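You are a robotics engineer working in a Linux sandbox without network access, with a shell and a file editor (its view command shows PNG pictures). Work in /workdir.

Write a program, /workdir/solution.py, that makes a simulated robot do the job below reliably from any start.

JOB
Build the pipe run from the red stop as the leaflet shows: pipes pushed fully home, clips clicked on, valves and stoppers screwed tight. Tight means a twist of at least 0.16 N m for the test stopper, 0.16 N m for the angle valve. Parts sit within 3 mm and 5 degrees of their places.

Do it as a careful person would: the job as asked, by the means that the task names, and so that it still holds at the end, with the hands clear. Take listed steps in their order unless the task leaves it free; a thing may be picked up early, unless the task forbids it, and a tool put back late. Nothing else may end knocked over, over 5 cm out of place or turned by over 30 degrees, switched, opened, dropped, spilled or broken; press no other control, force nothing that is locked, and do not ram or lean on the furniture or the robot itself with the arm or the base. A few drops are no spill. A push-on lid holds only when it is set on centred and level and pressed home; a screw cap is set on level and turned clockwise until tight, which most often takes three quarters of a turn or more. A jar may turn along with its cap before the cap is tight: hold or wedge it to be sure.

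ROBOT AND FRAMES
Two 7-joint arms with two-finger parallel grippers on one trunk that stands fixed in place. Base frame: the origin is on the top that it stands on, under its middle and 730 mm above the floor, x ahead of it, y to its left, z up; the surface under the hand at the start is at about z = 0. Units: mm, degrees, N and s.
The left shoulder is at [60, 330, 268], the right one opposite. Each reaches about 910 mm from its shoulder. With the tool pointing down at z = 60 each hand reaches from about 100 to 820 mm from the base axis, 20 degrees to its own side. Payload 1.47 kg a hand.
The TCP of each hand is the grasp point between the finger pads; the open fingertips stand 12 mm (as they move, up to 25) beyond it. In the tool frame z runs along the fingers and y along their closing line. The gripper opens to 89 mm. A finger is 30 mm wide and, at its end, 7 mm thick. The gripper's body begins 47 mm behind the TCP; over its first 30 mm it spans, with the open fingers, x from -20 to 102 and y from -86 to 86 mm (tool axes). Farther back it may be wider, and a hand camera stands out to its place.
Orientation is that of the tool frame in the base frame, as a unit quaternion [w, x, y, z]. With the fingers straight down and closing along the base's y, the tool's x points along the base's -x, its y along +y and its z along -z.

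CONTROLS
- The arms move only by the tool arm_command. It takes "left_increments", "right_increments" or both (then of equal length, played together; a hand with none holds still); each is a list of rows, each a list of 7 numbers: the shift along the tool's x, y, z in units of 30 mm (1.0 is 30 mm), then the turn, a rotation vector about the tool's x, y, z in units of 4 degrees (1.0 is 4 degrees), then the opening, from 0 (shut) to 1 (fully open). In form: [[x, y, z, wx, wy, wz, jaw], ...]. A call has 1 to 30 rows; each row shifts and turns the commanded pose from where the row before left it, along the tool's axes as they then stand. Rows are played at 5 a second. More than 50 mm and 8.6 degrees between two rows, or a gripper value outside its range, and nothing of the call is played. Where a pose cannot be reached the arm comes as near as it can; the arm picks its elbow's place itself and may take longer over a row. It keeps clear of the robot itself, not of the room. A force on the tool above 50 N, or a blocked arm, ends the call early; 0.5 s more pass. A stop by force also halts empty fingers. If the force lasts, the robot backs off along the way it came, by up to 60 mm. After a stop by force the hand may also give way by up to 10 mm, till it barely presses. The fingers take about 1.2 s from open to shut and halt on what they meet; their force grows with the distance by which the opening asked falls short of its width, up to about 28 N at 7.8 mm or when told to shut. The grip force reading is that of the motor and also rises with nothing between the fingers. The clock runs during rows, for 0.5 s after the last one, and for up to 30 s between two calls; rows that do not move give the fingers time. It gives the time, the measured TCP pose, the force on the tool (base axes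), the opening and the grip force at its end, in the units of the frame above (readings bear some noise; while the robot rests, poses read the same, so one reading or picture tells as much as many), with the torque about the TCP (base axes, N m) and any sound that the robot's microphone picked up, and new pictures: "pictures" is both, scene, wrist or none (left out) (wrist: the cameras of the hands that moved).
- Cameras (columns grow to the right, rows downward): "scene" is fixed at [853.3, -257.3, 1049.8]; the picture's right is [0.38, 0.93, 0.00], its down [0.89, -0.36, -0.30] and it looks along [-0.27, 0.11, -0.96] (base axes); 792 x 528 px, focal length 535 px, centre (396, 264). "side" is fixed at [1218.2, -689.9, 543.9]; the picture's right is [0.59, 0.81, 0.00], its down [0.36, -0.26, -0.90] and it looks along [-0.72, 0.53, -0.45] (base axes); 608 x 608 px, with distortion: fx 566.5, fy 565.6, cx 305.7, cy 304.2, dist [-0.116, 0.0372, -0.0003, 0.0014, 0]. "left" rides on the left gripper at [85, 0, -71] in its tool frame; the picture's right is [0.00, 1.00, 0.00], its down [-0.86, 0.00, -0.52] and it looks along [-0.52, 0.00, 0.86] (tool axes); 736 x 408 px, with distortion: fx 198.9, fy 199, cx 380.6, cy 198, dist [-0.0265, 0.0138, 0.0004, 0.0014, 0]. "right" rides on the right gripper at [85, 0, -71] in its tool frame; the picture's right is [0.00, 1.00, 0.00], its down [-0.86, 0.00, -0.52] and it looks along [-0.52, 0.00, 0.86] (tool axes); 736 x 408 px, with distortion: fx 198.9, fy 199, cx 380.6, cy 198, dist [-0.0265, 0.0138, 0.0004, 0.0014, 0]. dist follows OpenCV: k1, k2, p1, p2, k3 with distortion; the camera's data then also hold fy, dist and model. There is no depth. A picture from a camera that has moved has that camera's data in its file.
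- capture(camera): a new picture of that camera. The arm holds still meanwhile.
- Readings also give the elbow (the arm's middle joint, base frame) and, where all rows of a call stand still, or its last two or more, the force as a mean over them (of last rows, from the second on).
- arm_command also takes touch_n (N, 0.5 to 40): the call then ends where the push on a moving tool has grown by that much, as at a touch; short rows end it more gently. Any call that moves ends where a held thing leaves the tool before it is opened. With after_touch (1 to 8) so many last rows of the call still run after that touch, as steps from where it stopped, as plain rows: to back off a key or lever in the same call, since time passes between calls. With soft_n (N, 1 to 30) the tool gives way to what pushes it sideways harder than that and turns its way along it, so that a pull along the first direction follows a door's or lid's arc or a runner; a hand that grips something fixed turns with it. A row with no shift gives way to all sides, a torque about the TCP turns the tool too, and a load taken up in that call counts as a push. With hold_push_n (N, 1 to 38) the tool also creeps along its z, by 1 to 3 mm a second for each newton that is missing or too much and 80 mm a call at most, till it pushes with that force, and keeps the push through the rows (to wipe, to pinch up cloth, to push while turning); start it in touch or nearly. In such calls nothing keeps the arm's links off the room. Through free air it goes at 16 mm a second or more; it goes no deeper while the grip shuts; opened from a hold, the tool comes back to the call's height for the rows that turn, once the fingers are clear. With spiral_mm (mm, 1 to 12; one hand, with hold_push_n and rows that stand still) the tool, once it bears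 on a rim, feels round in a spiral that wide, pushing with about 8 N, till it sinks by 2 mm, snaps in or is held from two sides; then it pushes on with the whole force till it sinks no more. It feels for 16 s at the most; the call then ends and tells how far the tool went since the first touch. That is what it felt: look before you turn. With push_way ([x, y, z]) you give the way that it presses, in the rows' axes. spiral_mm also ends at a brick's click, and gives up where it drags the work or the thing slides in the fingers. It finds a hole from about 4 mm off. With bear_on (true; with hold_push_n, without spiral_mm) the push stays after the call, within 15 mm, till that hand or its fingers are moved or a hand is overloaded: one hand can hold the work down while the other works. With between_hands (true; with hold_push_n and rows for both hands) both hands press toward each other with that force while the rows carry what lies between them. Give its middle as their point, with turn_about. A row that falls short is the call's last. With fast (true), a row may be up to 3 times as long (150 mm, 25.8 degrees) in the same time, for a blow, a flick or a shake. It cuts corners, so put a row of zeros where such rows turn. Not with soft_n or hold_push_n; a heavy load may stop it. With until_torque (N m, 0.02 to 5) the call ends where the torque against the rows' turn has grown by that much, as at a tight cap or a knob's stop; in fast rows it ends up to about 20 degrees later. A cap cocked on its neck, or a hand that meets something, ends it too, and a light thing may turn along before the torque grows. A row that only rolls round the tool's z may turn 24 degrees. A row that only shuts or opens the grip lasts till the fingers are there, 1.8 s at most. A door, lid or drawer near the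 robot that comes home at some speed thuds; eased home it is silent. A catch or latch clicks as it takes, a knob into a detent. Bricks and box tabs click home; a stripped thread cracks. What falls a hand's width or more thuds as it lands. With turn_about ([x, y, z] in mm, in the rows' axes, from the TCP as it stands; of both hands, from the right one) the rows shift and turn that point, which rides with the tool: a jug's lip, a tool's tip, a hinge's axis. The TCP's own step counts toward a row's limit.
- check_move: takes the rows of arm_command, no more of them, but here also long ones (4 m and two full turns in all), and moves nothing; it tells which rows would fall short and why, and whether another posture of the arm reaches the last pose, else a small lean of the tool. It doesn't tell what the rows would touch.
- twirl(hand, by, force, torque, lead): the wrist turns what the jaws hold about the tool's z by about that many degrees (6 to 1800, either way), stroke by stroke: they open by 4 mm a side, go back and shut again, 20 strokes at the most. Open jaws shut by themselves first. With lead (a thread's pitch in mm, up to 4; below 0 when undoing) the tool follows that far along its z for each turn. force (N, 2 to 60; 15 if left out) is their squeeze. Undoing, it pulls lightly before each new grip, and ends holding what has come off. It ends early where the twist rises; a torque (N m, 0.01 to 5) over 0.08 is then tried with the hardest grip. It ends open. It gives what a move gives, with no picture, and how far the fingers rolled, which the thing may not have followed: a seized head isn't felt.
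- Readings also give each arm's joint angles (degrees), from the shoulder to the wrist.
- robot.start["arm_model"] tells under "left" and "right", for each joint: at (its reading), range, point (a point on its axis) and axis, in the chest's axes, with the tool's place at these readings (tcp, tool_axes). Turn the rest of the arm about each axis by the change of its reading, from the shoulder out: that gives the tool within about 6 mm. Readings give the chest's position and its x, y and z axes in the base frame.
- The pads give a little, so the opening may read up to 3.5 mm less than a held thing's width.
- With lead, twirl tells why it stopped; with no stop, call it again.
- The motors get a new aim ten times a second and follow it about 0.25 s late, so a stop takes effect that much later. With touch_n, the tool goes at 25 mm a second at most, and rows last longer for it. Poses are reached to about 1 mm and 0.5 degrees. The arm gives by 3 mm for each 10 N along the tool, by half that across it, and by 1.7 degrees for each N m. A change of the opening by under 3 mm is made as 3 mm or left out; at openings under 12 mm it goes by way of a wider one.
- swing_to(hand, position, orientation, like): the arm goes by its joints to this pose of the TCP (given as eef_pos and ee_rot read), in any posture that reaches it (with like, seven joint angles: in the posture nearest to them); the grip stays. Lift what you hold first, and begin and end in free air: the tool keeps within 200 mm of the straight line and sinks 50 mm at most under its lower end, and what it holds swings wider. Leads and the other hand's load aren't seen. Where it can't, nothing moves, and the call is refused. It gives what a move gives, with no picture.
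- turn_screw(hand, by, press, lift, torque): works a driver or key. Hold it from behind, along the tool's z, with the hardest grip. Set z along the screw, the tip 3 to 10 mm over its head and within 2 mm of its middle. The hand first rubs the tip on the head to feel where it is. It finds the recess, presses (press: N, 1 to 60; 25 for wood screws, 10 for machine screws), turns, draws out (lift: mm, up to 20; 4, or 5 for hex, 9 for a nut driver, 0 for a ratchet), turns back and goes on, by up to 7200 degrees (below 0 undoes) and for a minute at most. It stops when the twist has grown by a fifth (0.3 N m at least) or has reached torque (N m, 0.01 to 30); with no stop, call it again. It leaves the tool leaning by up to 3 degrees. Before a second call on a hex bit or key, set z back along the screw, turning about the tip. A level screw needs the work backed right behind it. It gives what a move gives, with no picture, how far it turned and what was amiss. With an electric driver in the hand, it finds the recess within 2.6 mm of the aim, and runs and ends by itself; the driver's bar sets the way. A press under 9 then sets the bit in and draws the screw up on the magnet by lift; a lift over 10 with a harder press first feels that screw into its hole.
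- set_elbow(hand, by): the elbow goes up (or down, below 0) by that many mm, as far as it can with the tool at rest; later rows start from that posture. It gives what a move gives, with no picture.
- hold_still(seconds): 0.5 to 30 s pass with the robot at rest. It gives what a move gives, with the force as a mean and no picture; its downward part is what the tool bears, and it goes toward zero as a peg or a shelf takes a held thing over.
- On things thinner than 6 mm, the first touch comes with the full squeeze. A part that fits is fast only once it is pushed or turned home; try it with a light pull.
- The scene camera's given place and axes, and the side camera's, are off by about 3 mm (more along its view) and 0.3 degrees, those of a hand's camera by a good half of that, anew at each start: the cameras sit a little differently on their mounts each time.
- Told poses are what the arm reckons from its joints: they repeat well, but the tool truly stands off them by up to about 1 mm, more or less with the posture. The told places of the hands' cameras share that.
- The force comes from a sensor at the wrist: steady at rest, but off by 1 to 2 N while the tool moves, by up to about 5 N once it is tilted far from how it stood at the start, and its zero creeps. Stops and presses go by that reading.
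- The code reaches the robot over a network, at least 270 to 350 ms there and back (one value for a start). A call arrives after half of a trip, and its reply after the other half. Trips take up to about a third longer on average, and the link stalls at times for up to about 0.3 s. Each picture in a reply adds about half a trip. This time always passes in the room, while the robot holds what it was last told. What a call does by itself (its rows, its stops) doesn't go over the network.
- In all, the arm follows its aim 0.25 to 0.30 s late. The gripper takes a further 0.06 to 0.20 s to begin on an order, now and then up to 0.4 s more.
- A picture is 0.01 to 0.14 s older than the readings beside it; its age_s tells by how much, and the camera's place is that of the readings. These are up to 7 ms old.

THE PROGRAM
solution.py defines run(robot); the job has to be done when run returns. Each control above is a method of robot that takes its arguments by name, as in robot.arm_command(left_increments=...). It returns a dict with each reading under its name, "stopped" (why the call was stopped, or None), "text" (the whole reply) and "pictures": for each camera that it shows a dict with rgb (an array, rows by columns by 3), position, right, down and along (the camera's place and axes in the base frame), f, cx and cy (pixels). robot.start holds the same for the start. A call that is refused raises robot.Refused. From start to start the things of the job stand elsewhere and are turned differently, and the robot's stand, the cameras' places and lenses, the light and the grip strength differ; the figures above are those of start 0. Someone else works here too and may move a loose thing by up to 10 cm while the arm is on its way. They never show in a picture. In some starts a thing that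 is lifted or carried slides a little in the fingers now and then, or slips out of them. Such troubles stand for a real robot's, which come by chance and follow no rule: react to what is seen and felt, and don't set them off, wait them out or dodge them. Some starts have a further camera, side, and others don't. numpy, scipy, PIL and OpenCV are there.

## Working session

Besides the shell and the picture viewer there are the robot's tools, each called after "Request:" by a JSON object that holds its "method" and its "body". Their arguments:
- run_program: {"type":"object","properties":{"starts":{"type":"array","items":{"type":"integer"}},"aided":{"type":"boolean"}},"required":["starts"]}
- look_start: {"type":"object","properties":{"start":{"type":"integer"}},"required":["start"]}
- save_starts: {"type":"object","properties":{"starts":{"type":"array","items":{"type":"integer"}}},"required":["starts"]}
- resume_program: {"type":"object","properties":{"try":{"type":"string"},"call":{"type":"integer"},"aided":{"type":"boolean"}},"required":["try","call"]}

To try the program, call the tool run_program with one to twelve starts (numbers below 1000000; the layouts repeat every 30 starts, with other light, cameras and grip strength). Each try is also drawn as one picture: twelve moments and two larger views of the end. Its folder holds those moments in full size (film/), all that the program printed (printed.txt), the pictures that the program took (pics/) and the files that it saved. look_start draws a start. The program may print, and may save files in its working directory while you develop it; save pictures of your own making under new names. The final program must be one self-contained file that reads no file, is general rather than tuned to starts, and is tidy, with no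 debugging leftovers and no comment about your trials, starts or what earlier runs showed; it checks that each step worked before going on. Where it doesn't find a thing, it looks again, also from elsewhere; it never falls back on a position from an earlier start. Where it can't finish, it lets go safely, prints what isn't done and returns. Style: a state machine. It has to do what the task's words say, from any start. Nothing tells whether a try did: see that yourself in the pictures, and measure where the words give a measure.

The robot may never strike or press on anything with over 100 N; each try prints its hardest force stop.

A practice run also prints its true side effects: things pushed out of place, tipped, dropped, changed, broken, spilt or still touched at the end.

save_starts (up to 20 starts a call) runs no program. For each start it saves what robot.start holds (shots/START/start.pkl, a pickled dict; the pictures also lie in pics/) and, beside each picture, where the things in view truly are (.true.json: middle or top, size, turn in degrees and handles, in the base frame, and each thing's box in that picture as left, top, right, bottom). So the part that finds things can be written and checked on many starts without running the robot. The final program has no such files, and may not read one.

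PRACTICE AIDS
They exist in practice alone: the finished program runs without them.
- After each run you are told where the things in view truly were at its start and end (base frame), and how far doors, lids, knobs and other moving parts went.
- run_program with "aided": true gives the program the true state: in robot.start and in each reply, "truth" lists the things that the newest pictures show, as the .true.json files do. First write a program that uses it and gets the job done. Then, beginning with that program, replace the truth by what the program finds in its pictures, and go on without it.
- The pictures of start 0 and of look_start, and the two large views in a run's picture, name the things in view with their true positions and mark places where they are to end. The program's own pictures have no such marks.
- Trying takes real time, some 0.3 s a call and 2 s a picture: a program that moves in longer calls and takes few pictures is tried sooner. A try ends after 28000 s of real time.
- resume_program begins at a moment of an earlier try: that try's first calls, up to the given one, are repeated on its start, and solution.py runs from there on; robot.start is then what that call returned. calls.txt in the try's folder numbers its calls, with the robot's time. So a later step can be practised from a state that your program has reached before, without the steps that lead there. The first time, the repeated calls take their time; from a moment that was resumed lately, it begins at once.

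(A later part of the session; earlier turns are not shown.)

```bash
cd /workdir; cat src/a_base.py
```

```text
from dataclasses import dataclass, replace
from enum import Enum
from functools import cache
from itertools import product

import cv2
import numpy as np
from scipy.spatial.transform import Rotation

# ----------------------------------------------------------------- geometry
# Poses are 4 x 4 matrices in the base frame; units are mm, degrees and N.

X, Y, Z = np.eye(3)


def unit(v):
    return v / (np.linalg.norm(v, axis=-1, keepdims=True) + 1e-12)


def dot(a, b):
    return np.sum(a * b, axis=-1)


def bearing(v):
    return np.degrees(np.arctan2(v[..., 1], v[..., 0]))


def angle_between(a, b):
    return np.degrees(np.arccos(np.clip(dot(unit(a), unit(b)), -1, 1)))


def angle_about(axis, a, b):
    """The turn about an axis that takes direction a to direction b, both square to it."""
    return np.degrees(np.arctan2(dot(np.cross(a, b), axis), dot(a, b)))


def between(a, b, radians):
    """Direction a, turned toward direction b, which is square to it."""
    return np.cos(radians)[..., None] * a + np.sin(radians)[..., None] * b


def slope(v):
    return np.arctan2(v[0], v[2])


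def shift(x=0.0, y=0.0, z=0.0):
    pose = np.eye(4)
    pose[:3, 3] = x, y, z
    return pose


def spin(axis, degrees=1.0):
    """The turn about an axis through the origin; the axis's length scales the angle."""
    pose = np.eye(4)
    pose[:3, :3] = Rotation.from_rotvec(np.radians(degrees) * np.asarray(axis, float)).as_matrix()
    return pose


def turn_of(pose):
    return np.degrees(Rotation.from_matrix(pose[:3, :3]).as_rotvec())


def tipped(a, b):
    """The smallest turn that takes direction a to direction b."""
    return spin(unit(np.cross(a, b) + 1e-9 * Y), angle_between(a, b))


def placed(pose, position):
    pose = pose.copy()
    pose[:3, 3] = position
    return pose


def moved(pose, offset):
    return placed(pose, pose[:3, 3] + offset)


def apply(pose, points):
    return points @ np.swapaxes(pose[..., :3, :3], -1, -2) + (pose[:3, 3] if pose.ndim == 2 else pose[..., None, :3, 3])


inv = np.linalg.inv
DOWN = np.diag([1.0, -1, -1, 1])    # fingers down, hand camera toward +x


def turns(axis, angles):
    poses = np.tile(np.eye(4), (len(angles), 1, 1))
    poses[:, :3, :3] = Rotation.from_rotvec(np.outer(np.radians(angles), axis)).as_matrix()
    return poses


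def every(firsts, seconds):
    """Each of the first poses followed by each of the second."""
    return (np.asarray(firsts)[:, None] @ np.asarray(seconds)).reshape(-1, 4, 4)


def grid(xs, ys, step, z=0.0):
    """Level points at most a step apart, x growing with the columns and y with the rows."""
    x, y = np.meshgrid(*(np.linspace(low, high, int(np.ceil((high - low) / step)) + 1) for low, high in (xs, ys)))
    return np.dstack([x, y, np.full(x.shape, z)])


def line(start, end, step):
    """Poses from start (left out) to end, at most step mm and 8 degrees apart."""
    way, turn = end[:3, 3] - start[:3, 3], turn_of(inv(start) @ end)
    count = int(max(np.linalg.norm(way) / step, np.linalg.norm(turn) / 8)) + 1
    return [moved(start @ spin(turn, k / count), way * k / count) for k in range(1, count + 1)]


# --------------------------------------------------------------------- arms

FULL_GAP = 88.9
LEAFLET_HALF, BERTH = 212, 22       # half the leaflet's width, and the room that the arm should leave it


class Setback(Exception):
    """Something did not go as planned; the step is looked at afresh."""


def fingertip(gap):
    """How far the fingertips stand beyond the TCP at an opening."""
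    return np.sqrt(55 ** 2 - (gap / 2 - 9) ** 2) - 29.6


class Arm:
    """One arm: its reach, its commanded pose and its moves. The left arm is the right one's mirror image."""

    TO_ELBOW, TO_WRIST, TO_TOOL = np.array([(52.5, 0, 293), (-77.5, 0, 342.5), (-76, 0, 247)])
    # Balls (x, y, z, radius) that hold the shoulder's housing and the upper arm, and the elbow and the forearm.
    UPPER_BALLS = np.array([(0, 75, 0, 64), (0, 72, 40, 64), (0, 68, 75, 64), (0, 62, 110, 64), (0, 30, 160, 58), (0, 0, 220, 58)])
    FORE_BALLS = np.array([(0, 15, 0, 70), (-40, 10, 70, 58), (-77, 0, 140, 55), (-77, 0, 210, 55), (-77, 0, 280, 60)])

    def __init__(self, robot, name, readings):
        self.robot, self.name, self.readings = robot, name, readings
        self.shoulder = np.add(robot.start["chest position"], robot.start["arm_model"][name]["point"][0])
        self.side = np.sign(self.shoulder[1])
        self.mirror = np.diag([1, -self.side, 1, 1])
        self.hurdle = None      # the pose of a level edge that the arm has to reach over, x along it
        self.aim = self.pose()
        self.opening = min(self.gap(), FULL_GAP)
        self.unloaded = self.read("contact_force")
        self.snaps = 0

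    def read(self, what):
        return np.array(self.readings[f"{self.name}_{what}"], float)

    def pose(self):
        pose = shift(*self.read("eef_pos"))
        pose[:3, :3] = Rotation.from_quat(np.roll(self.read("ee_rot"), -1)).as_matrix()
        return pose

    def gap(self):
        return float(self.read("finger_gap"))

    def load(self):
        """The force on the tool, counted from when it last rested in free air."""
        return self.read("contact_force") - self.unloaded

    def posture(self, poses):
        """The joint angles for these tool poses, with the elbow up and the shoulder's housing turned back."""
        camera, _, along, place = np.moveaxis((self.mirror @ shift(*-self.shoulder) @ poses)[..., :3, :], -1, 0)
        upper, fore = np.linalg.norm([self.TO_ELBOW, self.TO_WRIST], axis=1)
        forearm = unit(place * (1, 1, 0))
        for _ in range(8):
            out = unit(forearm - dot(forearm, along)[..., None] * along)
            wrist = place - self.TO_TOOL[2] * along + self.TO_TOOL[0] * out
            span, heading = np.linalg.norm(wrist, axis=-1), np.radians(bearing(wrist))
            lift = np.arccos(np.clip((upper ** 2 + span ** 2 - fore ** 2) / (2 * upper * span), -1, 1)) + slope(self.TO_ELBOW)
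            first = heading + np.clip(0.3 - heading, 0.3 * lift, 0.6 * lift ** 2)
            ahead = between(X, Y, first)
            forward, up = dot(wrist, ahead), wrist[..., 2]
            second = np.arctan2(forward, up) - np.arccos(np.clip(span * np.cos(lift) / np.hypot(forward, up), -1, 1))
            arm = between(Z, ahead, second)
            bent = unit(wrist - dot(wrist, arm)[..., None] * arm)
            fourth = np.arctan2(dot(wrist, bent) - self.TO_ELBOW[0], dot(wrist, arm) - self.TO_ELBOW[2]) - slope(self.TO_WRIST)
            forearm = between(arm, bent, fourth)
        return np.stack([np.degrees(first), np.degrees(second), angle_about(arm, np.cross(Z, ahead), np.cross(arm, bent)),
                         np.degrees(fourth), angle_about(forearm, np.cross(arm, bent), np.cross(forearm, along)),
                         angle_between(forearm, along), angle_about(along, out, camera)], axis=-1)

    def reach(self, postures):
        """The tool's poses at these joint angles, and how far the arm then stays from the hurdle."""
        frame, frames = np.eye(4), []
        offsets = 0 * X, 0 * X, 0 * X, self.TO_ELBOW, self.TO_WRIST, 0 * X, self.TO_TOOL
        for angles, axis, offset in zip(np.moveaxis(postures, -1, 0), (Z, Y, Z, Y, Z, Y, Z), offsets):
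            frame = frame @ shift(*offset) @ turns(axis, angles)
            frames.append(shift(*self.shoulder) @ self.mirror @ frame)
        tools, room = frames[6] @ spin(Z, 180) @ self.mirror, np.full(len(postures), np.inf)
        for frame, balls in ((frames[1], self.UPPER_BALLS), (frames[3], self.FORE_BALLS)) * (self.hurdle is not None):
            x, y, z = np.moveaxis(apply(inv(self.hurdle) @ frame, balls[:, :3]), -1, 0)
            distances = np.linalg.norm([np.maximum(np.abs(x) - LEAFLET_HALF, 0), y, np.maximum(z, 0)], axis=0)
            room = np.minimum(room, (distances - balls[:, 3]).min(1))
        return tools, room

    def ease(self, poses):
        """How far the poses keep from the limits of the joints and from the hurdle; below 0 is out of reach."""
        postures = self.posture(poses)
        _, _, _, elbow, twist, bend, roll = postures.T
        return np.min([(elbow - 52) * 1.3, 165 - elbow, (155 - np.abs(twist)) / 2, bend - 22, 140 - bend,
                       (150 - np.abs(roll)) / 2, self.reach(postures)[1]], axis=0)

    def call(self, control, **arguments):
        reply = getattr(self.robot, control)(**arguments)
        self.readings.update(reply)
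        self.snaps += any(said.startswith("heard") and "snap" in said for said in reply["text"].splitlines())
        trace(self, control, arguments, reply)  #DEV
        return reply

    def play(self, poses, rest=0, **options):
        """Runs through the poses, then rests for some rows. Returns why it was stopped, or None."""
        rows = []
        for pose in list(poses) + [poses[-1] if len(poses) else self.aim] * rest:
            step = inv(self.aim) @ pose
            rows.append(np.r_[step[:3, 3] / 30, turn_of(step) / 4, self.opening / FULL_GAP].round(6).tolist())
            self.aim = pose
        for first in range(0, len(rows), 30):
            reply = self.call("arm_command", **{f"{self.name}_increments": rows[first:first + 30]}, **options)
            if reply["stopped"]:
                self.aim = self.pose()
                return reply["stopped"]
        return None

    def follow(self, poses, rest=0):
        stopped = self.play(poses, rest)
        if stopped:
            raise Setback(stopped)

    def jump(self, pose, posture):
        """Goes quickly to a pose in a posture. Tells whether the arm found a way."""
        try:
            reply = self.call("swing_to", hand=self.name, position=pose[:3, 3].tolist(), like=posture.tolist(),
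                              orientation=np.roll(Rotation.from_matrix(pose[:3, :3]).as_quat(), 1).tolist())
        except self.robot.Refused as refusal:  #DEV
            note('  ! refused', self.name, refusal, self.read("joint angles").round(), posture.round(), pose[:3, 3].round())  #DEV
            return False  #DEV
        except self.robot.Refused:
            return False
        self.aim = self.pose() if reply["stopped"] else pose
        if reply["stopped"]:
            raise Setback(reply["stopped"])
        return True

    def glide(self, pose, posture):
        """Goes the same way as a jump, but at a slow and even pace, so that nothing is flung if it slips."""
        start = self.read("joint angles")
        marks = [*self.reach(np.linspace(start, posture, int(np.abs(posture - start).max() / 15) + 2))[0][1:-1], pose]
        self.follow([step for leg in zip([self.aim, *marks], marks) for step in line(*leg, 20)])
        note('  glide off %.0f' % np.abs(self.read("joint angles") - posture).max(), (self.pose() - pose)[:3, 3].round()) if np.abs(self.read("joint angles") - posture).max() > 15 else 0  #DEV
        if np.abs(self.read("joint angles") - posture).max() > 8:
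            self.jump(pose, posture)

    def swing(self, pose, gently):
        """Goes to a pose by the joints, in legs, so that the elbow keeps its place."""
        start, end = self.read("joint angles"), self.posture(pose)
        postures = np.linspace(start, end, int(np.abs(end - start)[:6].max() / (25 if gently else 40)) + 2)[1:]
        for tool, posture in zip([*self.reach(postures)[0][:-1], pose], postures):
            if gently or not self.jump(tool, posture):
                self.glide(tool, posture)

    def move(self, pose, step=30, rest=0):
        self.follow(line(self.aim, pose, step), rest)

    def nudge(self, offset, step=30, rest=0):
        self.move(moved(self.aim, offset), step, rest)

    def grip(self, opening):
        self.opening = min(opening, FULL_GAP)
        self.follow([], rest=1)

    def tare(self):
        self.unloaded = self.read("contact_force")

    def settle(self, position):
        """Goes to a position close by and corrects what the joints' friction leaves."""
        for _ in range(4):
            error = position - self.pose()[:3, 3]
            if np.abs(error[:2]).max() < 0.4:
                break
            self.nudge(0.9 * error, step=5, rest=1)

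    def feel(self, offset, force, step):
        """Moves by the offset or until a touch. Tells whether there was one."""
        stopped = self.play(line(self.aim, moved(self.aim, offset), step), touch_n=force)
        if stopped and "force on the tool changed" not in stopped:
            raise Setback(stopped)
        return bool(stopped)

    def lower(self, pose, beyond=0.0, force=3.5):
        """Feels its way straight down to the pose or a little beyond. Returns how far above it the tool stops."""
        for _ in range(12):
            error = pose[:3, 3] - self.pose()[:3, 3]
            far = -error[2] > 12
            drop = min(-error[2] - 7, 35) if far else beyond - error[2]
            if drop < 0.6 or self.load()[2] > force or self.feel(np.r_[0.8 * error[:2], -drop], force, 3.5 if far else 1.3):
                break
        return self.pose()[2, 3] - pose[2, 3]

    def push(self, goal, way, force):
        """Goes along a way in small steps, giving way sideways, till the goal, the force or a snap is reached."""
        snaps = self.snaps
        for _ in range(70):
            pose, load = self.pose(), self.load()
            error = (goal - pose)[:3, 3]
            if error @ way < 0.3 or -load @ way > force or self.snaps > snaps:
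                break
            give = 0.25 * (load - Z) + 0.4 * error
            step = give + way * (min(1.5, force / 2, error @ way + 0.5) - give @ way)
            self.follow([moved(self.aim @ spin(turn_of(inv(pose) @ goal), 0.5), step)], rest=1)

    def press(self, force):
        self.push(moved(self.pose(), -15 * Z), -Z, force)

    def hemmed_in(self, way):
        """Whether the held part meets a wall close by, both along a way and against it."""
        home, walls = self.pose(), 0
        for side in both(way):
            self.push(moved(home, 4 * side), side, 2.2)
            walls += -self.load() @ side > 2.2
            note('  probe', (self.pose() - home)[:3, 3].round(1), self.load().round(1))  #DEV
            self.settle(home[:3, 3])
        return walls == 2

    def relax(self, resting=1.0):
        """Gives way to the load on the tool, all but a light downward push."""
        for _ in range(8):
            load = self.load()
            load[2] = max(load[2] - resting, min(load[2], 0))
            if np.linalg.norm(load) < 1.3:
                break
            self.nudge(0.25 * load, step=3, rest=1)
```

```bash
cd /workdir; cat src/f_kinds.py src/g_world.py
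```

```text
# ------------------------------------------------------------------- grasps

@cache
def hand_points(width, leeway):
    """Points on the hand, in the tool frame, as it shuts on a width from a leeway on each side."""
    tip, inner, outer = fingertip(width), width / 2, width / 2 + leeway
    slices = [(tip, both(15), (inner, outer + 7), 5), (tip - 6, both(15), (inner, outer + 10), 7),
              (tip - 12, both(15), (inner, outer + 13), 10), (tip - 22, both(15), (inner, outer + 13), 10),
              (tip - 29, both(17), (inner, outer + 14), 17), (tip - 36, both(18), (inner, outer + 15), 12),
              (tip - 50, both(19), (inner, outer + 29), 13), (tip - 66, both(20), (inner, outer + 43), 14),
              (-45, both(22), (6, 44), 15), (-47, (64, 104), (7, 21), 14), (-81, (-60, 106), (8, 23), 17),
              (-85, both(38), (30, 56), 20), (-122, (-60, 60), (10, 48), 20), (-175, both(50), (12, 58), 25),
              (-235, both(62), (15, 62), 31), (-300, both(62), (15, 62), 31)]
    half = np.vstack([grid(xs, ys, step, z).reshape(-1, 3) for z, xs, ys, step in slices])
    return np.vstack([half, half * (1, -1, 1)])


def finger_prisms(gap):
    tip, inner = fingertip(gap), gap / 2
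    return [box(both(half), (side * inner, side * (inner + thick)), (tip - back, tip - front))
            for side in both(1) for half, thick, front, back in ((15, 8, 0, 36), (18, 30, 36, 66))]


# A grasp: the tool's pose in the part's frame, the width it shuts on, and how much less surely it holds than the best.
GRASP = np.dtype([("pose", float, (4, 4)), ("width", float), ("flaw", float)])


def grasps_on(width, frames, heights, patch, bulk=None, leans=(0, 15, 30, 45, 60, 70, 90, 120, 150, 180), flaw=0.0,
              depths=(13, 9, 5.5, 2, -1.5)):
    """The grasps across a width along each frame's y whose pads lie well on the patch (x, z) and keep off the bulk."""
    tip, hand = fingertip(width), hand_points(width, 6)
    patch, hand = grid(*patch, 1).reshape(-1, 3)[:, [0, 2, 1]], hand[hand[:, 2] > -50]
    grasps, flips = [], turns(Z, (0, 180))
    for height, lean, aside, depth in product(heights, leans, (0, -7, 7), depths):
        pose = shift(z=height) @ spin(Y, lean) @ DOWN @ shift(aside, 0, depth - tip)
        touched = apply(inv(pose), patch)
        touched = touched[(np.abs(touched[:, 0]) < 13) & (touched[:, 2] < tip - 2)]
        spread = np.linalg.norm(touched.std(0)) if len(touched) > 3 else 0
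        if spread > 2:
            own_flaw = flaw + 6 / spread + abs(aside) / 14 + np.linalg.norm(touched.mean(0) - Z * (tip - 9)) / 12
            grasps += [(turned @ flip, width, own_flaw) for turned in frames @ pose
                       if bulk is None or bulk.outside(apply(turned, hand)).min() > 1.2 for flip in flips]
    return np.array(grasps, GRASP)


def end_grasps(length, frames, flaw):
    """The grasps from foot to top."""
    return grasps_on(length, frames @ shift(z=length / 2) @ spin(Y, 90) @ spin(Z, 90), [0], (both(6), both(6)), None, [0], flaw)


@dataclass(eq=False)
class Kind:
    name: str
    material: str
    shape: Shape
    plain: float        # the share of its edges that shows in a good fit
    downs: tuple        # the directions in its frame that may point down when it rests; the first is how it is fitted
    twins: tuple        # the turns about its z after which it fits as before
    grasps: np.ndarray
    screws: bool = False
    axle: np.ndarray = None     # the axis about which it is round

    def squared(self, pose):
        """A measured pose without what means nothing: the roll of a round part, and the last degrees of a tilt."""
        if self.axle is not None:
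            rolls = pose @ turns(self.axle, range(0, 360, 2))
            pose = rolls[np.argmin(rolls[:, 2, :3] @ self.downs[-1])]
        for down in self.downs:
            if np.abs(down).max() == 1 and angle_between(pose[:3, :3] @ down, -Z) < 3:
                middle = shift(*apply(pose, self.shape.middle))
                return middle @ tipped(pose[:3, :3] @ down, -Z) @ inv(middle) @ pose
        return pose

    def resting(self, pose):
        """The pose that is turned like this one and touches a level top at the origin."""
        turned = placed(pose, 0)
        return placed(turned, -np.r_[apply(turned, self.shape.middle)[:2], apply(turned, self.shape.points)[:, 2].min()])


def lying(rolls, pitch):
    return [apply(spin(Z, roll) @ spin(Y, pitch), X) for roll in rolls]


NOZZLE = Shape(rod(6.5, 0, 24, shift(z=32) @ spin(Y, 90)))
ROUND, LENGTHWISE, CROSSWISE = turns(Z, range(0, 360, 15)), turns(Z, (0, 180)), turns(Z, (90, 270))
RING, KNOB = ((0, 0), (33, 46)), ((0, 0), (46, 59))
ELBOW = Kind("elbow", "brass", ELBOW_SHAPE, 0.5, (-Z, *lying((90, 270), -12), *lying([180], -7), X, Z), (0,),
             np.r_[grasps_on(26.7, ROUND, [40], RING, Shape(*ELBOW_SHAPE.prisms[2:])), end_grasps(46, ROUND, 3),
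                   grasps_on(43.4, LENGTHWISE, [2], (both(17), (0, 3)), flaw=4)])
TEE = Kind("tee", "brass", TEE_SHAPE, 0.5, (-Z, *lying((90, 270), -12), X, Z), (0, 180),
           np.r_[grasps_on(26.7, ROUND, [40], RING, Shape(*TEE_SHAPE.prisms[2:])), end_grasps(46, ROUND, 3),
                 grasps_on(59.8, CROSSWISE, [20], (both(9), (11, 29)), flaw=4)])
PIPE = Kind("pipe", "copper", PIPE_SHAPE, 0.5, (-Z,), (0, 180),
            grasps_on(15, LENGTHWISE, [0], (both(47), (0, 0)), leans=(0, 15, 30, 45), depths=(9, 5.5, 4, 3, 2, 0)), axle=X)
CLIP = Kind("clip", "white", CLIP_SHAPE, 0.7, (-Z, X, -X, Y, Z), (0, 180),
            np.r_[grasps_on(43, LENGTHWISE, (14, 28), (both(7), (0, 36))), end_grasps(36, LENGTHWISE, 2),
                  grasps_on(15.5, CROSSWISE, [30], (both(21), (28, 36)))])
VALVE = Kind("valve", "chrome", VALVE_SHAPE, 0.33, (-Z, *lying((180, 124, 236, 67, 293), 3)), range(0, 360, 30),
             np.r_[grasps_on(29.7, ROUND, [53], KNOB, NOZZLE, [0]), end_grasps(62, ROUND, 2),
                   grasps_on(29.7, turns(Z, range(0, 360, 8)), (53, 56), KNOB, NOZZLE, (30, 45, 60, 70, 90)),
                   grasps_on(27, ROUND, [14], ((0, 0), (10, 18)), NOZZLE, [90], 3)], screws=True)
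STOPPER = Kind("stopper", "blue", STOPPER_SHAPE, 0.5, (-Z, Z, *lying([0], -1)), range(0, 360, 30),
               np.r_[grasps_on(27.8, ROUND, (14, 24, 35), ((0, 0), (12, 42))), end_grasps(44, ROUND, 2)],
               screws=True, axle=Z)
KINDS = ELBOW, TEE, PIPE, CLIP, VALVE, STOPPER


# -------------------------------------------------------------------- world

class Terrain:
    """The height of what stands on the table, seen from above, as it is and widened by some margins."""

    CORNER, SIZE, MARGINS = np.array([100, -950]), (800, 1900), (2, 4, 8)

    def __init__(self, prisms):
        heights = np.zeros(self.SIZE, np.float32)
        for prism in prisms:
            low, high = self.cells(corners(prism).min(0) - 1), self.cells(corners(prism).max(0) + 2)
            window = heights[low[0]:high[0], low[1]:high[1]]
            cells = np.argwhere(window > -1) + low + self.CORNER
            tops = Shape(prism).exit(np.c_[cells, np.zeros(len(cells))], Z[None]) if len(cells) else window
            np.maximum(window, tops.reshape(window.shape), out=window)
        self.heights = {0: heights, **{margin: grown(heights, margin) for margin in self.MARGINS}}

    def cells(self, points):
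        return tuple(np.clip(np.int32(points[..., k] - self.CORNER[k] + 0.5), 0, self.SIZE[k] - 1) for k in (0, 1))

    def above(self, points, margin=0):
        """How far the lowest of the points stays above the terrain."""
        return np.min(points[..., 2] - self.heights[margin][self.cells(points)], axis=-1)

    def room(self, points):
        """How many of the margins the points keep."""
        return sum(self.above(points, margin) > 1 for margin in self.MARGINS)


def spread(count):
    """Directions spread evenly over the sphere."""
    height, angle = 1 - (2 * np.arange(count) + 1) / count, 2.4 * np.arange(count)
    return np.c_[np.sqrt(1 - height ** 2) * np.cos(angle), np.sqrt(1 - height ** 2) * np.sin(angle), height]


@dataclass(eq=False)
class Part:
    """A part, known at first by its material and place alone, and by its kind and pose after a close look."""
    material: str
    place: np.ndarray
    doubt: int = 0          # 1 for a faint spot, 2 where a close look found nothing
    kind: Kind = None
    pose: np.ndarray = None
    fresh: bool = False     # whether the pose was seen since the last upset
    fitted: bool = False

    def put(self, pose):
        self.pose, self.place = pose, apply(pose, self.kind.shape.middle)

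    def distance(self, place):
        return np.linalg.norm((self.place - place)[:2])

    def covers(self, place):
        """Whether a spot at this place may be this very part."""
        points = apply(self.pose, self.kind.shape.points) if self.kind is PIPE else self.place[None]
        return np.linalg.norm((points - place)[:, :2], axis=1).min() < (15 if self.kind is PIPE else 25)

    def prisms(self):
        if self.kind:
            return self.kind.shape.at(self.pose)
        return [rod(32, 0, 58 if self.material == "brass" else 44, shift(*self.place[:2]), 12)]


class World:
    """What is known of the bench, the rail and the parts."""

    def __init__(self):
        self.bench = self.rail = self.leaflet = None
        self.parts = []

    def loose(self):
        return [part for part in self.parts if not part.fitted and not part.doubt]

    def footing(self, part):
        """How far a part's middle is behind the board's front edge."""
        return apply(inv(self.bench), part.place)[1] + 180

    def terrain(self, without=None):
        prisms = BENCH.at(self.bench) + RAIL.at(self.rail) + RAIL_BED.at(self.rail)
        prisms += [prism for at in CRADLE_PLACES for prism in CRADLE_BULK.at(self.bench @ at)]
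        prisms += [] if self.leaflet is None else LEAFLET.at(self.bench @ self.leaflet)
        return Terrain(prisms + [prism for part in self.parts if part is not without and not part.doubt
                                 for prism in part.prisms()])

    def spots(self, picture, seen):
        """Where each material shows in a picture that shows the bench at the pose seen."""
        known = [*BENCH.prisms[1:], *RAIL.at(RAIL_ON_BENCH), *([] if self.leaflet is None else LEAFLET.at(self.leaflet))]
        known += [prism for part in self.parts if part.fitted for prism in part.kind.shape.at(inv(self.bench) @ part.pose)]
        return {material: [apply(self.bench, place) for place in places]
                for material, places in find_spots(picture, seen, known).items()}

    def add_spots(self, spots, wanted):
        """Takes in the spots that are new; of each material, as many as are wanted count as likely."""
        for material, places in spots.items():
            same = [part for part in self.parts if part.material == material and not part.fitted]
            places = [place for place in places if all(part.distance(place) > 10 for part in same if part.doubt == 2)]
            self.parts += [Part(material, place, int(rank >= wanted.count(material))) for rank, place in enumerate(places[:8])
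                           if not any(part.covers(place) for part in same if part.doubt < 2)]

    def align(self, pictures, place, spans=(0,)):
        """Corrects the bench, the rail and the parts on them from pictures of a place, trying starts as far off as the spans."""
        bench, rail, about = self.bench, self.rail, placed(self.bench, place)
        starts = [bench @ shift(x, y) for x, y in product(spans, spans)]
        self.bench = locate(BENCH, starts, pictures, (2, 2, 0.4 * len(spans), 0.03, 0.03, 0.15), about)
        self.rail = self.bench @ inv(bench) @ rail
        if np.all(np.abs(apply(inv(self.rail), place)[:2]) < (240, 60)):
            starts = [self.rail @ shift(x) for x in (0, -1.5, 1.5, -3, 3)]
            self.rail = locate(RAIL, starts, pictures, (1, 1, 0.2, 0.02, 0.02, 0.1), about)
        for part in self.parts:
            if part.kind:
                part.put((self.rail @ inv(rail) if part.fitted else self.bench @ inv(bench)) @ part.pose)

    def recognise(self, part, pictures, thorough=True):
        """Finds the kind and pose of a part in close pictures. Tells whether they show it."""
        ground, finds = Terrain(BOARD.at(self.bench)), []

        def weigh(kind, pose):
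            pose = refine(kind.shape, pose, pictures)
            share, evidence = support(kind.shape, pose, pictures)
            sunk = max(0, -ground.above(apply(pose, kind.shape.points)) - 2.5)
            finds.append((evidence - 25 * sunk, share / kind.plain, kind, pose))

        if part.kind:
            weigh(part.kind, part.pose)
        for tumbled in (False, True)[:1 + thorough]:
            for kind in (kind for kind in KINDS if kind.material == part.material):
                rests = [tipped(down, -Z) for down in (spread(70) if tumbled else kind.downs)]
                rotations = every(turns(Z, range(0, 360, 20 if tumbled else 15)), rests)
                for pose in search(kind.shape, rotations, part.place, pictures, *((24, 4) if tumbled else (6, 2))):
                    weigh(kind, refine(kind.shape, pose, pictures, reaches=(7, 5, 4)) if tumbled else pose)
            evidence, plain, kind, pose = max(finds, key=lambda find: find[0])
            if plain > 0.87:
                break
        note('  recognise', part.material, kind.name, 'plain %.2f ev %.0f' % (plain, evidence), 'tumbled' * tumbled, versus(kind, pose))  #DEV
        if plain < (0.65 if thorough else 0.8) or evidence < 40:
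            return False
        part.kind, part.doubt, part.fresh = kind, 0, True
        part.put(kind.squared(pose))
        twice = [other for other in self.parts if other.distance(part.place) < 15
                 or other.material == part.material and not other.kind and part.covers(other.place)]
        self.parts = [other for other in self.parts if other is part or other.fitted or other not in twice]
        for picture in pictures:
            picture.cover(part.prisms())
        return True
```

```bash
cd /workdir; cat src/h_planner.py src/i_hand.py src/dev.py
```

```text
# ----------------------------------------------------------------- planning

def strain(terrain, arm, tools, widths):
    """How awkward it is to hold the tool so, infinite where it can't be done, and the leeway for the fingers."""
    costs, leeways = np.full(len(tools), np.inf), np.full(len(tools), 3.0)
    lean, ease = angle_between(tools[:, :3, 2], -Z), np.zeros(len(tools))
    upright = (lean < 73) & (np.abs(tools[:, 2, 1]) < 0.18)
    ease[upright] = arm.ease(tools[upright])
    for width, (leeway, extra) in product(np.unique(widths), ((6, 0), (3, 2))):
        left = np.flatnonzero((widths == width) & (ease > 0) & np.isinf(costs))
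        for some in np.array_split(left, len(left) // 300 + 1):
            room = terrain.room(apply(tools[some], hand_points(width, leeway)))
            costs[some], leeways[some] = extra + np.array([np.inf, 2, 0.7, 0])[np.int32(room)], leeway
    close = np.isfinite(costs) & (ease < BERTH)
    if close.any():
        costs[close] += 0.9 * np.maximum(BERTH - arm.reach(arm.posture(tools[close]))[1], 0)
    return costs + 3 * np.exp(-np.maximum(ease, 0) / 8) + (lean / 55) ** 2 + 5 * np.abs(tools[:, 2, 1]), leeways


@dataclass
class Hop:
    """One carry: an arm takes the part with a grasp and sets it down, at its goal or to take it afresh."""
    cost: float
    arm: Arm
    grasp: np.void
    target: np.ndarray
    final: bool


class Planner:
    """Finds the carries that bring a part from how it lies to its goal."""

    HOP_COST = 5

    def __init__(self, arms, terrain, bench, kind, goal, entry, luck):
        self.arms, self.terrain, self.kind, self.goal, self.entry, self.luck = arms, terrain, kind, goal, entry, luck
        yaws, self.outline = turns(Z, range(0, 360, 20)), kind.shape.points[::5]
        self.spots = every([bench @ shift(*spot) for spot in grid(both(350), (-130, 140), 45, BOARD_TOP).reshape(-1, 3)], yaws)
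        self.stages = [self.free_places(tipped(down, -Z)) for down in kind.downs]
        if kind.screws:
            holes = every(bench @ BLOCKS @ shift(z=BLOCK_TOP - THREAD), yaws)
            self.stages[0] = holes[terrain.above(apply(holes, self.outline[self.outline[:, 2] > THREAD]), 4) > -1]

    def free_places(self, pose):
        """The poses on open board that are tilted like this one."""
        poses = self.spots @ self.kind.resting(pose)
        return poses[self.terrain.above(apply(poses, self.outline), 8) > -1]

    def best(self, arm, grasps, costs, targets, offsets=((0, 0, 0),)):
        """For each target, the cheapest of the grasps with which the arm can put the part there."""
        if not len(grasps):
            return []
        tools, widths = every(targets, grasps["pose"]), np.tile(grasps["width"], len(targets))
        worst = np.max([strain(self.terrain, arm, shift(*offset) @ tools, widths)[0] for offset in offsets], axis=0)
        totals = worst.reshape(len(targets), -1) + costs + self.luck(len(costs)) + self.luck((len(targets), 1))
        return [(total.min(), grasps[total.argmin()], target) for total, target in zip(totals, targets)
                if np.isfinite(total.min())]

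    def holds(self, pose):
        """For each arm, the grasps by which it can take the part as it lies, with their costs."""
        grasps = self.kind.grasps
        for arm in self.arms:
            costs = strain(self.terrain, arm, pose @ grasps["pose"], grasps["width"])[0] + grasps["flaw"]
            yield arm, grasps[np.isfinite(costs)], costs[np.isfinite(costs)]

    def handicap(self, arm, tools):
        """What it costs to drive the part home with the tool at these poses in the goal's frame."""
        if self.kind.screws:
            axial = (angle_between(tools[:, :3, 2], -Z) < 3) & (np.hypot(*tools[:, :2, 3].T) < 2)
            return np.where(axial, np.abs(tools[:, 0, 1]), np.inf)
        if self.kind is PIPE:       # the other hand needs room to hold the fitting down, and a shallow grasp slips
            overhang = -apply(tools, hand_points(15, 0))[..., 0].min(1)
            shallow = np.maximum((tools @ shift(z=fingertip(15)))[:, 2, 3] + 5.5, 0)
            return np.where((overhang < 63) & (arm.side * self.entry[1] > 0), overhang / 20 + 2 * shallow, np.inf)
        return 4 * np.abs(tools[:, 1, 1]) * (self.kind is not CLIP)     # a push across the pads would pivot a fitting

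    def finishes(self, arm, grasps, costs):
        hops = []
        for twin in turns(Z, self.kind.twins) if len(grasps) else ():
            totals = costs + self.handicap(arm, twin @ grasps["pose"])
            few = np.argsort(totals)[:min(300, np.isfinite(totals).sum())]
            hops += [Hop(cost, arm, grasp, target, True) for cost, grasp, target
                     in self.best(arm, grasps[few], totals[few], [self.goal @ twin], (0 * X, self.entry))]
        return hops

    def stopovers(self, arm, grasps, costs, pose, stages):
        if not len(stages):
            return []
        tools = stages[0] @ grasps["pose"]
        usable = np.flatnonzero((tools[:, 2, 2] < -0.3) & (np.abs(tools[:, 2, 1]) < 0.18))
        usable = usable[apply(tools[usable], hand_points(30, 3)[::3])[..., 2].min(1) > BOARD_TOP]
        few = usable[np.argsort(costs[usable] + 3 * tools[usable, 2, 2])[:max(10, 4000 // len(stages))]]
        return [Hop(cost + (np.linalg.norm((target - pose)[:2, 3]) + 1.5 * np.linalg.norm((target - self.goal)[:2, 3])) / 250,
                    arm, grasp, target, False)
                for cost, grasp, target in self.best(arm, grasps[few], costs[few], stages)]

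    def route(self, holds, pose, stops):
        """The first carry of the cheapest way with so many stops, bearing the cost of all; None if there is none."""
        if stops == 0:
            hops = [hop for hold in holds for hop in self.finishes(*hold)]
        else:
            tries = [hop for hold, stages in product(holds, self.stages[:1] if stops == 1 else self.stages[1:])
                     for hop in self.stopovers(*hold, pose, stages)]
            tries.sort(key=lambda hop: hop.cost)
            hops = []
            for hop in tries[:4] + tries[4::len(tries) // 16 + 1]:
                onward = self.route(list(self.holds(hop.target)), hop.target, stops - 1)
                if onward:
                    hops.append(replace(hop, cost=hop.cost + self.HOP_COST + onward.cost))
                if len(hops) == 4:
                    break
        return min(hops, key=lambda hop: hop.cost, default=None)

    def aside(self, pose, away):
        """The easiest carry to any free place that is well away from a point; the part may stay tilted as it is."""
        far = [poses[np.linalg.norm((poses[:, :3, 3] - away)[:, :2], axis=1) > 110]
               for poses in (*self.stages, self.free_places(pose))]
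        hops = [hop for hold, stages in product(self.holds(pose), far) for hop in self.stopovers(*hold, pose, stages)]
        return min(hops, key=lambda hop: hop.cost, default=None)

    def plan(self, pose):
        """The next carry for a part that lies at a pose."""
        holds, hops = list(self.holds(pose)), []
        for stops in range(3):
            hops += filter(None, [self.route(holds, pose, stops)])
            if hops and min(hop.cost for hop in hops) < 9 * (stops + 1) + 3:
                break
        return min(hops, key=lambda hop: hop.cost, default=None)


# -------------------------------------------------------------------- hands

FINGER_EDGES = Shape(*[box(xs, (side * 45.12, side * 45.13), zs)
                       for side in both(1) for xs, zs in (((-15.58, -15.57), (-22, 8)), ((-12, 11), (11.04, 11.05)))])
TALLEST_LOOSE = BOARD_TOP + RING_TOP


def clearance(terrain, tools, points):
    """How far points that ride on the tool stay above the terrain, and above anything that may have been put there."""
    points = apply(tools, points).reshape(-1, 3)
    return min(terrain.above(points, 8), points[:, 2].min() - TALLEST_LOOSE)


class Hand(Arm):
    """An arm with its camera. How the open fingers show in it tells where the camera truly sits."""

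    CAMERA, ALONG = np.array([84.88, 0.06, -70.59]), unit(np.array([-0.5173, 0, 0.8558]))

    def __init__(self, robot, name, readings):
        super().__init__(robot, name, readings)
        self.parked = False
        self.cameras = []
        self.calibrate(robot.start["pictures"][name])

    def picture(self, data, tool, camera):
        right, down, along = np.array([Y, np.cross(self.ALONG, Y), self.ALONG]) @ tool[:3, :3].T
        return Picture(dict(data, position=apply(tool, camera), right=right, down=down, along=along))

    def calibrate(self, data):
        picture = self.picture(data, np.eye(4), self.CAMERA)
        fingers = refine(FINGER_EDGES, np.eye(4), [picture], (3, 3, 3, 0, 0, 0), np.eye(4), (5, 4, 3, 2, 1.4, 1, 1))
        self.cameras.append(self.CAMERA - fingers[:3, 3])

    def look(self):
        data = self.robot.capture(camera=self.name)["pictures"][self.name]
        if self.gap() > FULL_GAP - 0.5:
            self.calibrate(data)
        picture = self.picture(data, self.pose(), np.median(self.cameras, axis=0))
        picture.cover(Shape(*finger_prisms(self.gap())).at(self.pose()))
        keep(self, data, picture)  #DEV
        return picture

    def outline(self, opening=None):
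        """Points on the hand as it is, or as it opens further."""
        width = round(self.gap())
        return hand_points(width, max(0, (opening or 0) - width) / 2)

    def travel(self, terrain, pose, load=np.zeros((0, 3))):
        """Goes to a pose, rising on the way as far as it takes to keep the hand and its load clear of the terrain."""
        self.aim, self.parked = self.pose(), False
        points, height = np.vstack([self.outline(), load]), min(self.aim[2, 3], pose[2, 3])
        for _ in range(25):
            over = np.array([moved(end, Z * max(0, height - end[2, 3])) for end in (self.aim, pose)])
            tools, room = self.reach(np.linspace(*self.posture(over), 60))
            missing = max(10 - clearance(terrain, tools, points), min(BERTH / 2, *room[[0, -1]]) - room.min())
            if missing < 1:
                break
            height += max(missing, 5)
        if height > self.aim[2, 3] + 1:
            self.move(over[0], 25)
        self.swing(over[1], gently=len(load) > 0)
        self.move(pose, 25, rest=1)
        error = inv(self.pose()) @ pose
        if np.linalg.norm(error[:3, 3]) > 5 or np.linalg.norm(turn_of(error)) > 2.5:
            raise Setback("the hand fell short of a pose")
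        self.tare()

    def withdraw(self, terrain):
        """Rises straight up and opens wide."""
        rise = 12 - clearance(terrain, self.pose(), self.outline(FULL_GAP))
        self.nudge(Z * (max(rise, 0) + max(self.load()[2], 0) / 3), step=15)
        self.grip(FULL_GAP)

    def park(self, terrain):
        """Goes out of the other hand's way and the scene camera's view."""
        if not self.parked:
            self.travel(terrain, placed(spin(Z, 40 * self.side) @ DOWN, (330, 540 * self.side, 330)))
            self.parked = True


import pickle, time, builtins
np.set_printoptions(suppress=True, linewidth=250)
DEV = dict(truth=[], t=0, n=0, pics=[], t0=time.time())
def note(*a):
    with open('log.txt', 'a') as f: builtins.print(*a, *(['@%.0f/%.0f' % (DEV['t'], time.time() - DEV['t0'])] if a[0][0] != ' ' else []), file=f)
def extras(reply):
    return ' | '.join(l for l in reply['text'].split('\n') if not l.startswith(('left_', 'right_', 'chest', 'time_s', 'left joints', 'right joints', 'truth', 'hardest press', 'stops so far')))[:300]
def trace(arm, control, arguments, reply):
    DEV['t'] = reply['time_s']; x = extras(reply)
    with open('trace.txt', 'a') as f:
        builtins.print('%.1f' % reply['time_s'], arm.name[0], control[:5], len(arguments.get(arm.name + '_increments', [])), {k: v for k, v in arguments.items() if k in ('touch_n', 'hold_push_n')} or '', arm.pose()[:3, 3], 'F', arm.load().round(1), 'M', arm.read('moment'), 'gap', arm.gap(), 'J', arm.read('joint angles').round().astype(int), x[:120], file=f)
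    if x and 'changed by as much' not in x and control != 'twirl' and 'spiral_mm' not in arguments: note('  !', arm.name, x, '@%.0f' % DEV['t'])
def keep(hand, data, picture):
    DEV['n'] += 1
    with open('views.pkl', 'ab') as f:
        pickle.dump(dict(n=DEV['n'], t=DEV['t'], hand=hand.name, pose=hand.pose(), gap=hand.gap(), truth=DEV['truth'], cam={**{k: v for k, v in data.items() if k != 'rgb'}, 'position': picture.eye, 'right': picture.axes[0], 'down': picture.axes[1], 'along': picture.axes[2]}), f)
def versus(kind, pose):
    c = apply(pose, kind.shape.middle); T = [t for t in DEV['truth'] if kind.name in t['name'] and 'board' not in t['name'] and 'leaflet' not in t['name'] and (kind is not PIPE or 'copper' in t['name'])]
    if not T: return '#%d at %s tilt %.0f' % (DEV['n'], c.round(), angle_between(pose[:3, 2], Z))
    t = min(T, key=lambda t: np.linalg.norm(c - t['centre']))
    return '#%d at %s err %s tilt %.0f/%.0f' % (DEV['n'], c.round(), (c - t['centre']).round(1), angle_between(pose[:3, 2], Z), t['tilt'])
class Spy:
    def __init__(self, robot): self.robot = robot
    def __getattr__(self, name): return getattr(self.robot, name)
    def capture(self, camera):
        reply = self.robot.capture(camera=camera); DEV['truth'] = reply.get('truth', []); return reply
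def run(robot):
    Job(Spy(robot)).run()
```

```bash
cd /workdir; awk '$1>190 && $1<212' runs/042_start136/trace.txt | cut -c1-200; echo; awk '$1>590 && $1<620' runs/042_start136/trace.txt | cut -c1-200; echo; sed -n 140,220p runs/042_start136/log.txt | cut -c1-220
```

```text
190.1 l arm_c 2  [ 465.  -113.4   54.7] F [ 0.1 -0.3  0.2] M [-0.02 -0.06  0.01] gap 14.8 J [ 59  33 -15 106  33  35 111] 
191.4 l arm_c 2  [ 465.2 -113.6   54.2] F [ 0.3 -0.2  1.2] M [-0.13 -0.07  0.02] gap 14.8 J [ 59  33 -15 106  33  34 110] 
193.9 r arm_c 1  [ 330.  -540.3  329.6] F [-0.1 -0.1  0.5] M [ 0.02 -0.04  0.  ] gap 0.0 J [  5 -33 -32 125 -17  84  19] 
195.9 r swing 0  [ 420.7 -378.6  220.8] F [-0.1 -0.4  0.5] M [-0.01 -0.05 -0.01] gap 0.0 J [ 10 -11 -31 129  20  75 -16] 
197.8 r swing 0  [ 466.7 -280.7  100.8] F [-0.4 -0.5  0.5] M [-0.05 -0.07 -0.05] gap 0.0 J [ 14  12 -28 133  55  66 -52] 
199.1 r arm_c 2  [ 466.7 -280.9  101.1] F [ 0.  -0.4  0.6] M [-0.05 -0.03 -0.01] gap 0.0 J [ 14  11 -28 133  55  66 -52] 
201.3 r arm_c 6  [ 466.3 -220.5  100.9] F [ 0.  -0.1 -0.5] M [ 0.   -0.04 -0.01] gap 0.0 J [ 18   9 -23 136  60  60 -48] 
202.8 r arm_c 3 {'touch_n': 3.5} [ 466.6 -220.7   92.9] F [-0.1 -0.3 -0.2] M [-0.01 -0.04 -0.02] gap 0.0 J [ 18  11 -23 136  61  59 -49] 
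205.5 r arm_c 9 {'touch_n': 3.5} [ 466.8 -220.5   83.1] F [-0.2 -0.2 -0.1] M [-0.02 -0.05 -0.04] gap 0.0 J [ 18  12 -22 136  62  59 -51] 
206.7 r arm_c 1 {'touch_n': 3.5} [ 465.6 -221.2   82.3] F [-0.6  0.   0.7] M [-0.02 -0.07 -0.05] gap 0.0 J [ 18  12 -22 136  62  59 -51] 
208.4 r arm_c 3  [ 465.4 -221.7  102.7] F [ 0.   0.  -0.6] M [ 0.   -0.03 -0.01] gap 0.0 J [ 18   9 -23 136  59  60 -48] 
209.9 r arm_c 3  [ 465.5 -281.7  102.5] F [-0.1  0.  -0.1] M [-0.05 -0.03 -0.02] gap 0.0 J [ 12  11 -27 133  55  65 -52] 
211.3 r arm_c 2  [ 465.5 -281.5  123.5] F [-0.4 -0.2 -0.3] M [-0.01 -0.08 -0.06] gap 0.0 J [ 13   8 -27 133  52  66 -48] 

590.6 l arm_c 2  [ 465.4 -114.2   53.8] F [ 0.5 -0.1  1.3] M [-0.11 -0.07  0.03] gap 14.8 J [ 60  33 -16 106  33  36 111] 
593.1 r arm_c 1  [ 329.8 -540.1  329.8] F [0.1 0.  0.3] M [-0.01 -0.04  0.  ] gap 0.0 J [  5 -33 -32 125 -17  84  19] 
594.9 r swing 0  [ 421.9 -379.6  220.8] F [ 0.1 -0.3  0.4] M [-0.01 -0.05 -0.03] gap 0.0 J [ 11 -10 -31 129  20  75 -17] 
596.7 r swing 0  [ 467.  -280.8  101.4] F [-0.2 -0.1  0.6] M [-0.08 -0.06 -0.06] gap 0.0 J [ 14  11 -28 133  56  66 -52] 
598.0 r arm_c 2  [ 466.3 -280.7  101. ] F [-0.2 -0.2  0.4] M [-0.07 -0.07 -0.06] gap 0.0 J [ 14  11 -28 134  56  65 -52] 
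600.2 r arm_c 6  [ 466.4 -220.6  101.1] F [ 0.1 -0.3  0.1] M [-0.05 -0.05 -0.04] gap 0.0 J [ 19   9 -23 136  60  59 -48] 
601.7 r arm_c 3 {'touch_n': 3.5} [ 466.3 -220.7   92.2] F [ 0.1  0.1 -0.1] M [-0.08 -0.05 -0.05] gap 0.0 J [ 18  10 -23 136  61  59 -50] 
604.4 r arm_c 9 {'touch_n': 3.5} [ 465.8 -221.1   82.3] F [-0.2 -0.4  0.8] M [-0.02 -0.01 -0.03] gap 0.0 J [ 18  12 -23 136  63  59 -52] 
605.8 r arm_c 2  [ 465.9 -221.2   82.3] F [-0.7 -0.2  2.6] M [ 0.03  0.01 -0.03] gap 0.0 J [ 18  12 -23 136  63  59 -52] 
607.1 r arm_c 2  [ 466.  -221.2   82.2] F [-2.7 -0.2  7.6] M [ 0.08  0.1  -0.01] gap 0.0 J [ 18  12 -23 136  63  59 -52] 
608.4 r arm_c 2  [ 466.  -221.2   82.2] F [-1.  -0.5  9.2] M [0.09 0.09 0.  ] gap 0.0 J [ 18  12 -23 136  63  59 -52] 
609.7 r arm_c 2  [ 466.  -221.3   82.1] F [-2.9 -0.4 13.9] M [ 0.11  0.15 -0.01] gap 0.0 J [ 18  12 -23 136  63  59 -52] 
611.0 r arm_c 2  [ 466.1 -221.2   82.1] F [-1.7  0.8 15.3] M [ 0.18  0.17 -0.02] gap 0.0 J [ 18  12 -23 136  63  59 -52] 
612.3 r arm_c 2  [ 466.  -221.1   82.2] F [-0.4 -0.1 18.7] M [ 0.2   0.21 -0.03] gap 0.0 J [ 18  12 -23 136  63  58 -52] 
613.6 r arm_c 2  [ 466.  -221.2   82.1] F [-1.6  0.4 20.9] M [ 0.26  0.25 -0.05] gap 0.0 J [ 18  12 -23 136  63  59 -52] 
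614.9 r arm_c 2  [ 466.1 -221.2   82.1] F [-4.1  0.1 26.3] M [ 0.29  0.22 -0.08] gap 0.0 J [ 18  12 -23 136  63  59 -52] 
616.2 r arm_c 2  [ 466.1 -221.2   82.1] F [-2.1  0.  27.4] M [ 0.32  0.24 -0.05] gap 0.0 J [ 18  12 -23 136  63  59 -52] 
617.5 r arm_c 2  [ 466.1 -221.3   82. ] F [-4.2 -0.2 32.3] M [ 0.38  0.28 -0.09] gap 0.0 J [ 18  12 -23 136  63  59 -52] 
618.9 l arm_c 2  [ 465.5 -114.4   54. ] F [ 0.  -0.1  0.3] M [-0.04 -0.1   0.03] gap 14.8 J [ 60  33 -16 106  33  36 111] 

PICK pipe 2 @840/1077
  part moved [0.7 0.7 1. ]
  hover plain 1.03 [-0.  -0.5 -0. ] leeway 6.0 #52 at [561. -21.  28.] err [0.3 0.2 1.6] tilt 0/9
  gap 14.8 [0.1 0.  0.2] 27.4
CARRY pipe 2 @864/1097
  in hand firm plain 0.63 ev 33 [-0.1  0.  -0. ] [-0.  -0.  -0.1] #53 at [465. -11.  81.] err [ 0.  -0.6  1.3] tilt 0/8
  in hand slid plain 0.67 ev 38 [-0.7  0.1 -1.6] [-0.  -5.3 -0.2] #53 at [465. -11.  84.] err [ 0.1 -1.1  3.7] tilt 5/8
  target moved [-0.  -0.3  0.1]
SET_DOWN pipe 2 @877/1113
  landed 0.6 [-0.1  0.1  2.5] [ 0.2 -0.3]
DRIVE pipe 2 @895/1140
SETBACK the tee could not be held down @911/1166
RECOVER pipe 2 @911/1166
CARRY pipe 2 @924/1188
  ! left stopped in row 2 (left hand): the held thing left the tool; the commanded pose is now the measured one @937
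SETBACK stopped in row 2 (left hand): the held thing left the tool; the commanded pose is now the measured one @937/1204
RECOVER pipe 2 @937/1204
SURVEY pipe 2 @947/1212
  parts co(465 -10) bl(696 -176) bl(616 145) br(592 391) br(361 241) co(562 -31) co(561 115) wh(686 33) wh(514 -289) wh(534 223) ch(579 203) ch(672 -73) ch?(351 200)
SECURE pipe 2 @947/1215
FIND pipe 2 @947/1215
  recognise copper pipe plain 0.65 ev 198 tumbled #56 at [484.   4.  22.] err [-77.4  33.6  -3.6] tilt 177/28
  recognise copper pipe plain 1.23 ev 108  #56 at [562. -30.  27.] err [ 1.1 -0.4  0.8] tilt 3/28
PLAN pipe 2 @964/1233
  hop pipe left cost 3.4 final False width 15 lean 0 -> 0 [ 7. -0. 20.] to [621.  23.  21.]
PICK pipe 2 @964/1234
  part moved [-0.3  0.  -0.2]
  hover plain 0.97 [-0.4 -0.2  0. ] leeway 6.0 #57 at [561. -31.  27.] err [ 0.4 -0.6  0.6] tilt 0/28
  gap 14.8 [-0.1 -0.3  0.1] 27.9
CARRY pipe 2 @986/1249
  ! left stopped in row 18 (left hand): the held thing left the tool; the commanded pose is now the measured one @992
SETBACK stopped in row 18 (left hand): the held thing left the tool; the commanded pose is now the measured one @992/1255
RECOVER pipe 2 @992/1255
SURVEY pipe 2 @1002/1264
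  parts co(483 3) co(561 -30) bl(696 -176) bl(616 144) br(593 391) br(361 241) co(614 15) co(561 115) wh(686 32) wh(514 -289) wh(534 223) ch(578 202) ch(671 -74) ch?(352 200)
SECURE pipe 2 @1002/1267
FIND pipe 2 @1002/1267
  recognise copper pipe plain 0.63 ev 92 tumbled #60 at [583.  -8.  17.] err [-29.1 -21.6  -3.3] tilt 32/52
SURVEY pipe 2 @1020/1286
  parts co(483 3) co??(561 -30) bl(696 -176) bl(616 144) br(593 391) br(362 241) co(614 15) co(562 114) wh(686 32) wh(514 -290) wh(534 223) ch(579 203) ch(672 -74) ch?(352 200)
SECURE pipe 2 @1030/1296
FIND pipe 2 @1030/1296
  recognise copper pipe plain 0.88 ev 328  #63 at [484.   4.  22.] err [-128.4  -10.1    2. ] tilt 3/52
PLAN pipe 2 @1045/1311
DISLODGE pipe 2 @1045/1311
SETBACK the pipe can be neither grasped nor pushed @1045/1312
RECOVER pipe 2 @1045/1312
SURVEY pipe 2 @1057/1321
  parts co(483 3) co??(561 -30) bl(696 -176) bl(616 145) br(593 391) br(362 241) co(614 15) co(562 115) wh(686 33) wh(514 -289) wh(534 223) ch(579 203) ch(672 -73) ch?(352 200)
SECURE pipe 2 @1057/1324
FIND pipe 2 @1057/1324
  recognise copper pipe plain 0.84 ev 281 tumbled #66 at [499.   8.  23.] err [-113.3   -5.5    2.6] tilt 95/52
PLAN pipe 2 @1071/1341
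DISLODGE pipe 2 @1071/1342
  dislodged left cost 23.8 [-0.7  0.7  0. ] [-29.3  30.    0.9] [ 0.  -0.1  0.2]
FIND pipe 2 @1109/1373
  recognise copper pipe plain 0.86 ev 305 tumbled #69 at [484.  28.  22.] err [-77.5 -86.1  -4.2] tilt 163/8
PLAN pipe 2 @1121/1388
DISLODGE pipe 2 @1121/1388
SETBACK the pipe can be neither grasped nor pushed @1121/1390
RECOVER pipe 2 @1121/1390
SURVEY pipe 2 @1134/1398
  parts co(483 27) co??(561 -30) bl(696 -176) bl(616 144) br(593 391) br(362 241) co(614 15) co(562 114) wh(686 32) wh(514 -290) wh(534 223) ch(579 203) ch(672 -74) ch?(352 200)
SECURE pipe 2 @1134/1401
FIND pipe 2 @1134/1401
  recognise copper pipe plain 0.81 ev 299 tumbled #72 at [483.  27.  23.] err [-77.7 -86.5  -3.4] tilt 105/8
PLAN pipe 2 @1151/1419
DISLODGE pipe 2 @1151/1420
SETBACK the pipe can be neither grasped nor pushed @1151/1421
RECOVER pipe 2 @1151/1421
SURVEY pipe 2 @1165/1431
  parts co(483 27) co??(561 -30) bl(697 -176) bl(616 144) br(593 391) br(362 241) co(614 15) co(562 115) wh(686 32) wh(514 -289) wh(534 223) ch(579 203) ch(672 -74) ch?(352 200)
SECURE pipe 2 @1165/1434
FIND pipe 2 @1165/1434
  recognise copper pipe plain 0.86 ev 317 tumbled #75 at [483.  28.  21.] err [-77.6 -85.7  -4.6] tilt 6/8
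PLAN pipe 2 @1182/1454
DISLODGE pipe 2 @1182/1455
SETBACK the pipe can be neither grasped nor pushed @1182/1456
RECOVER pipe 2 @1182/1456
```

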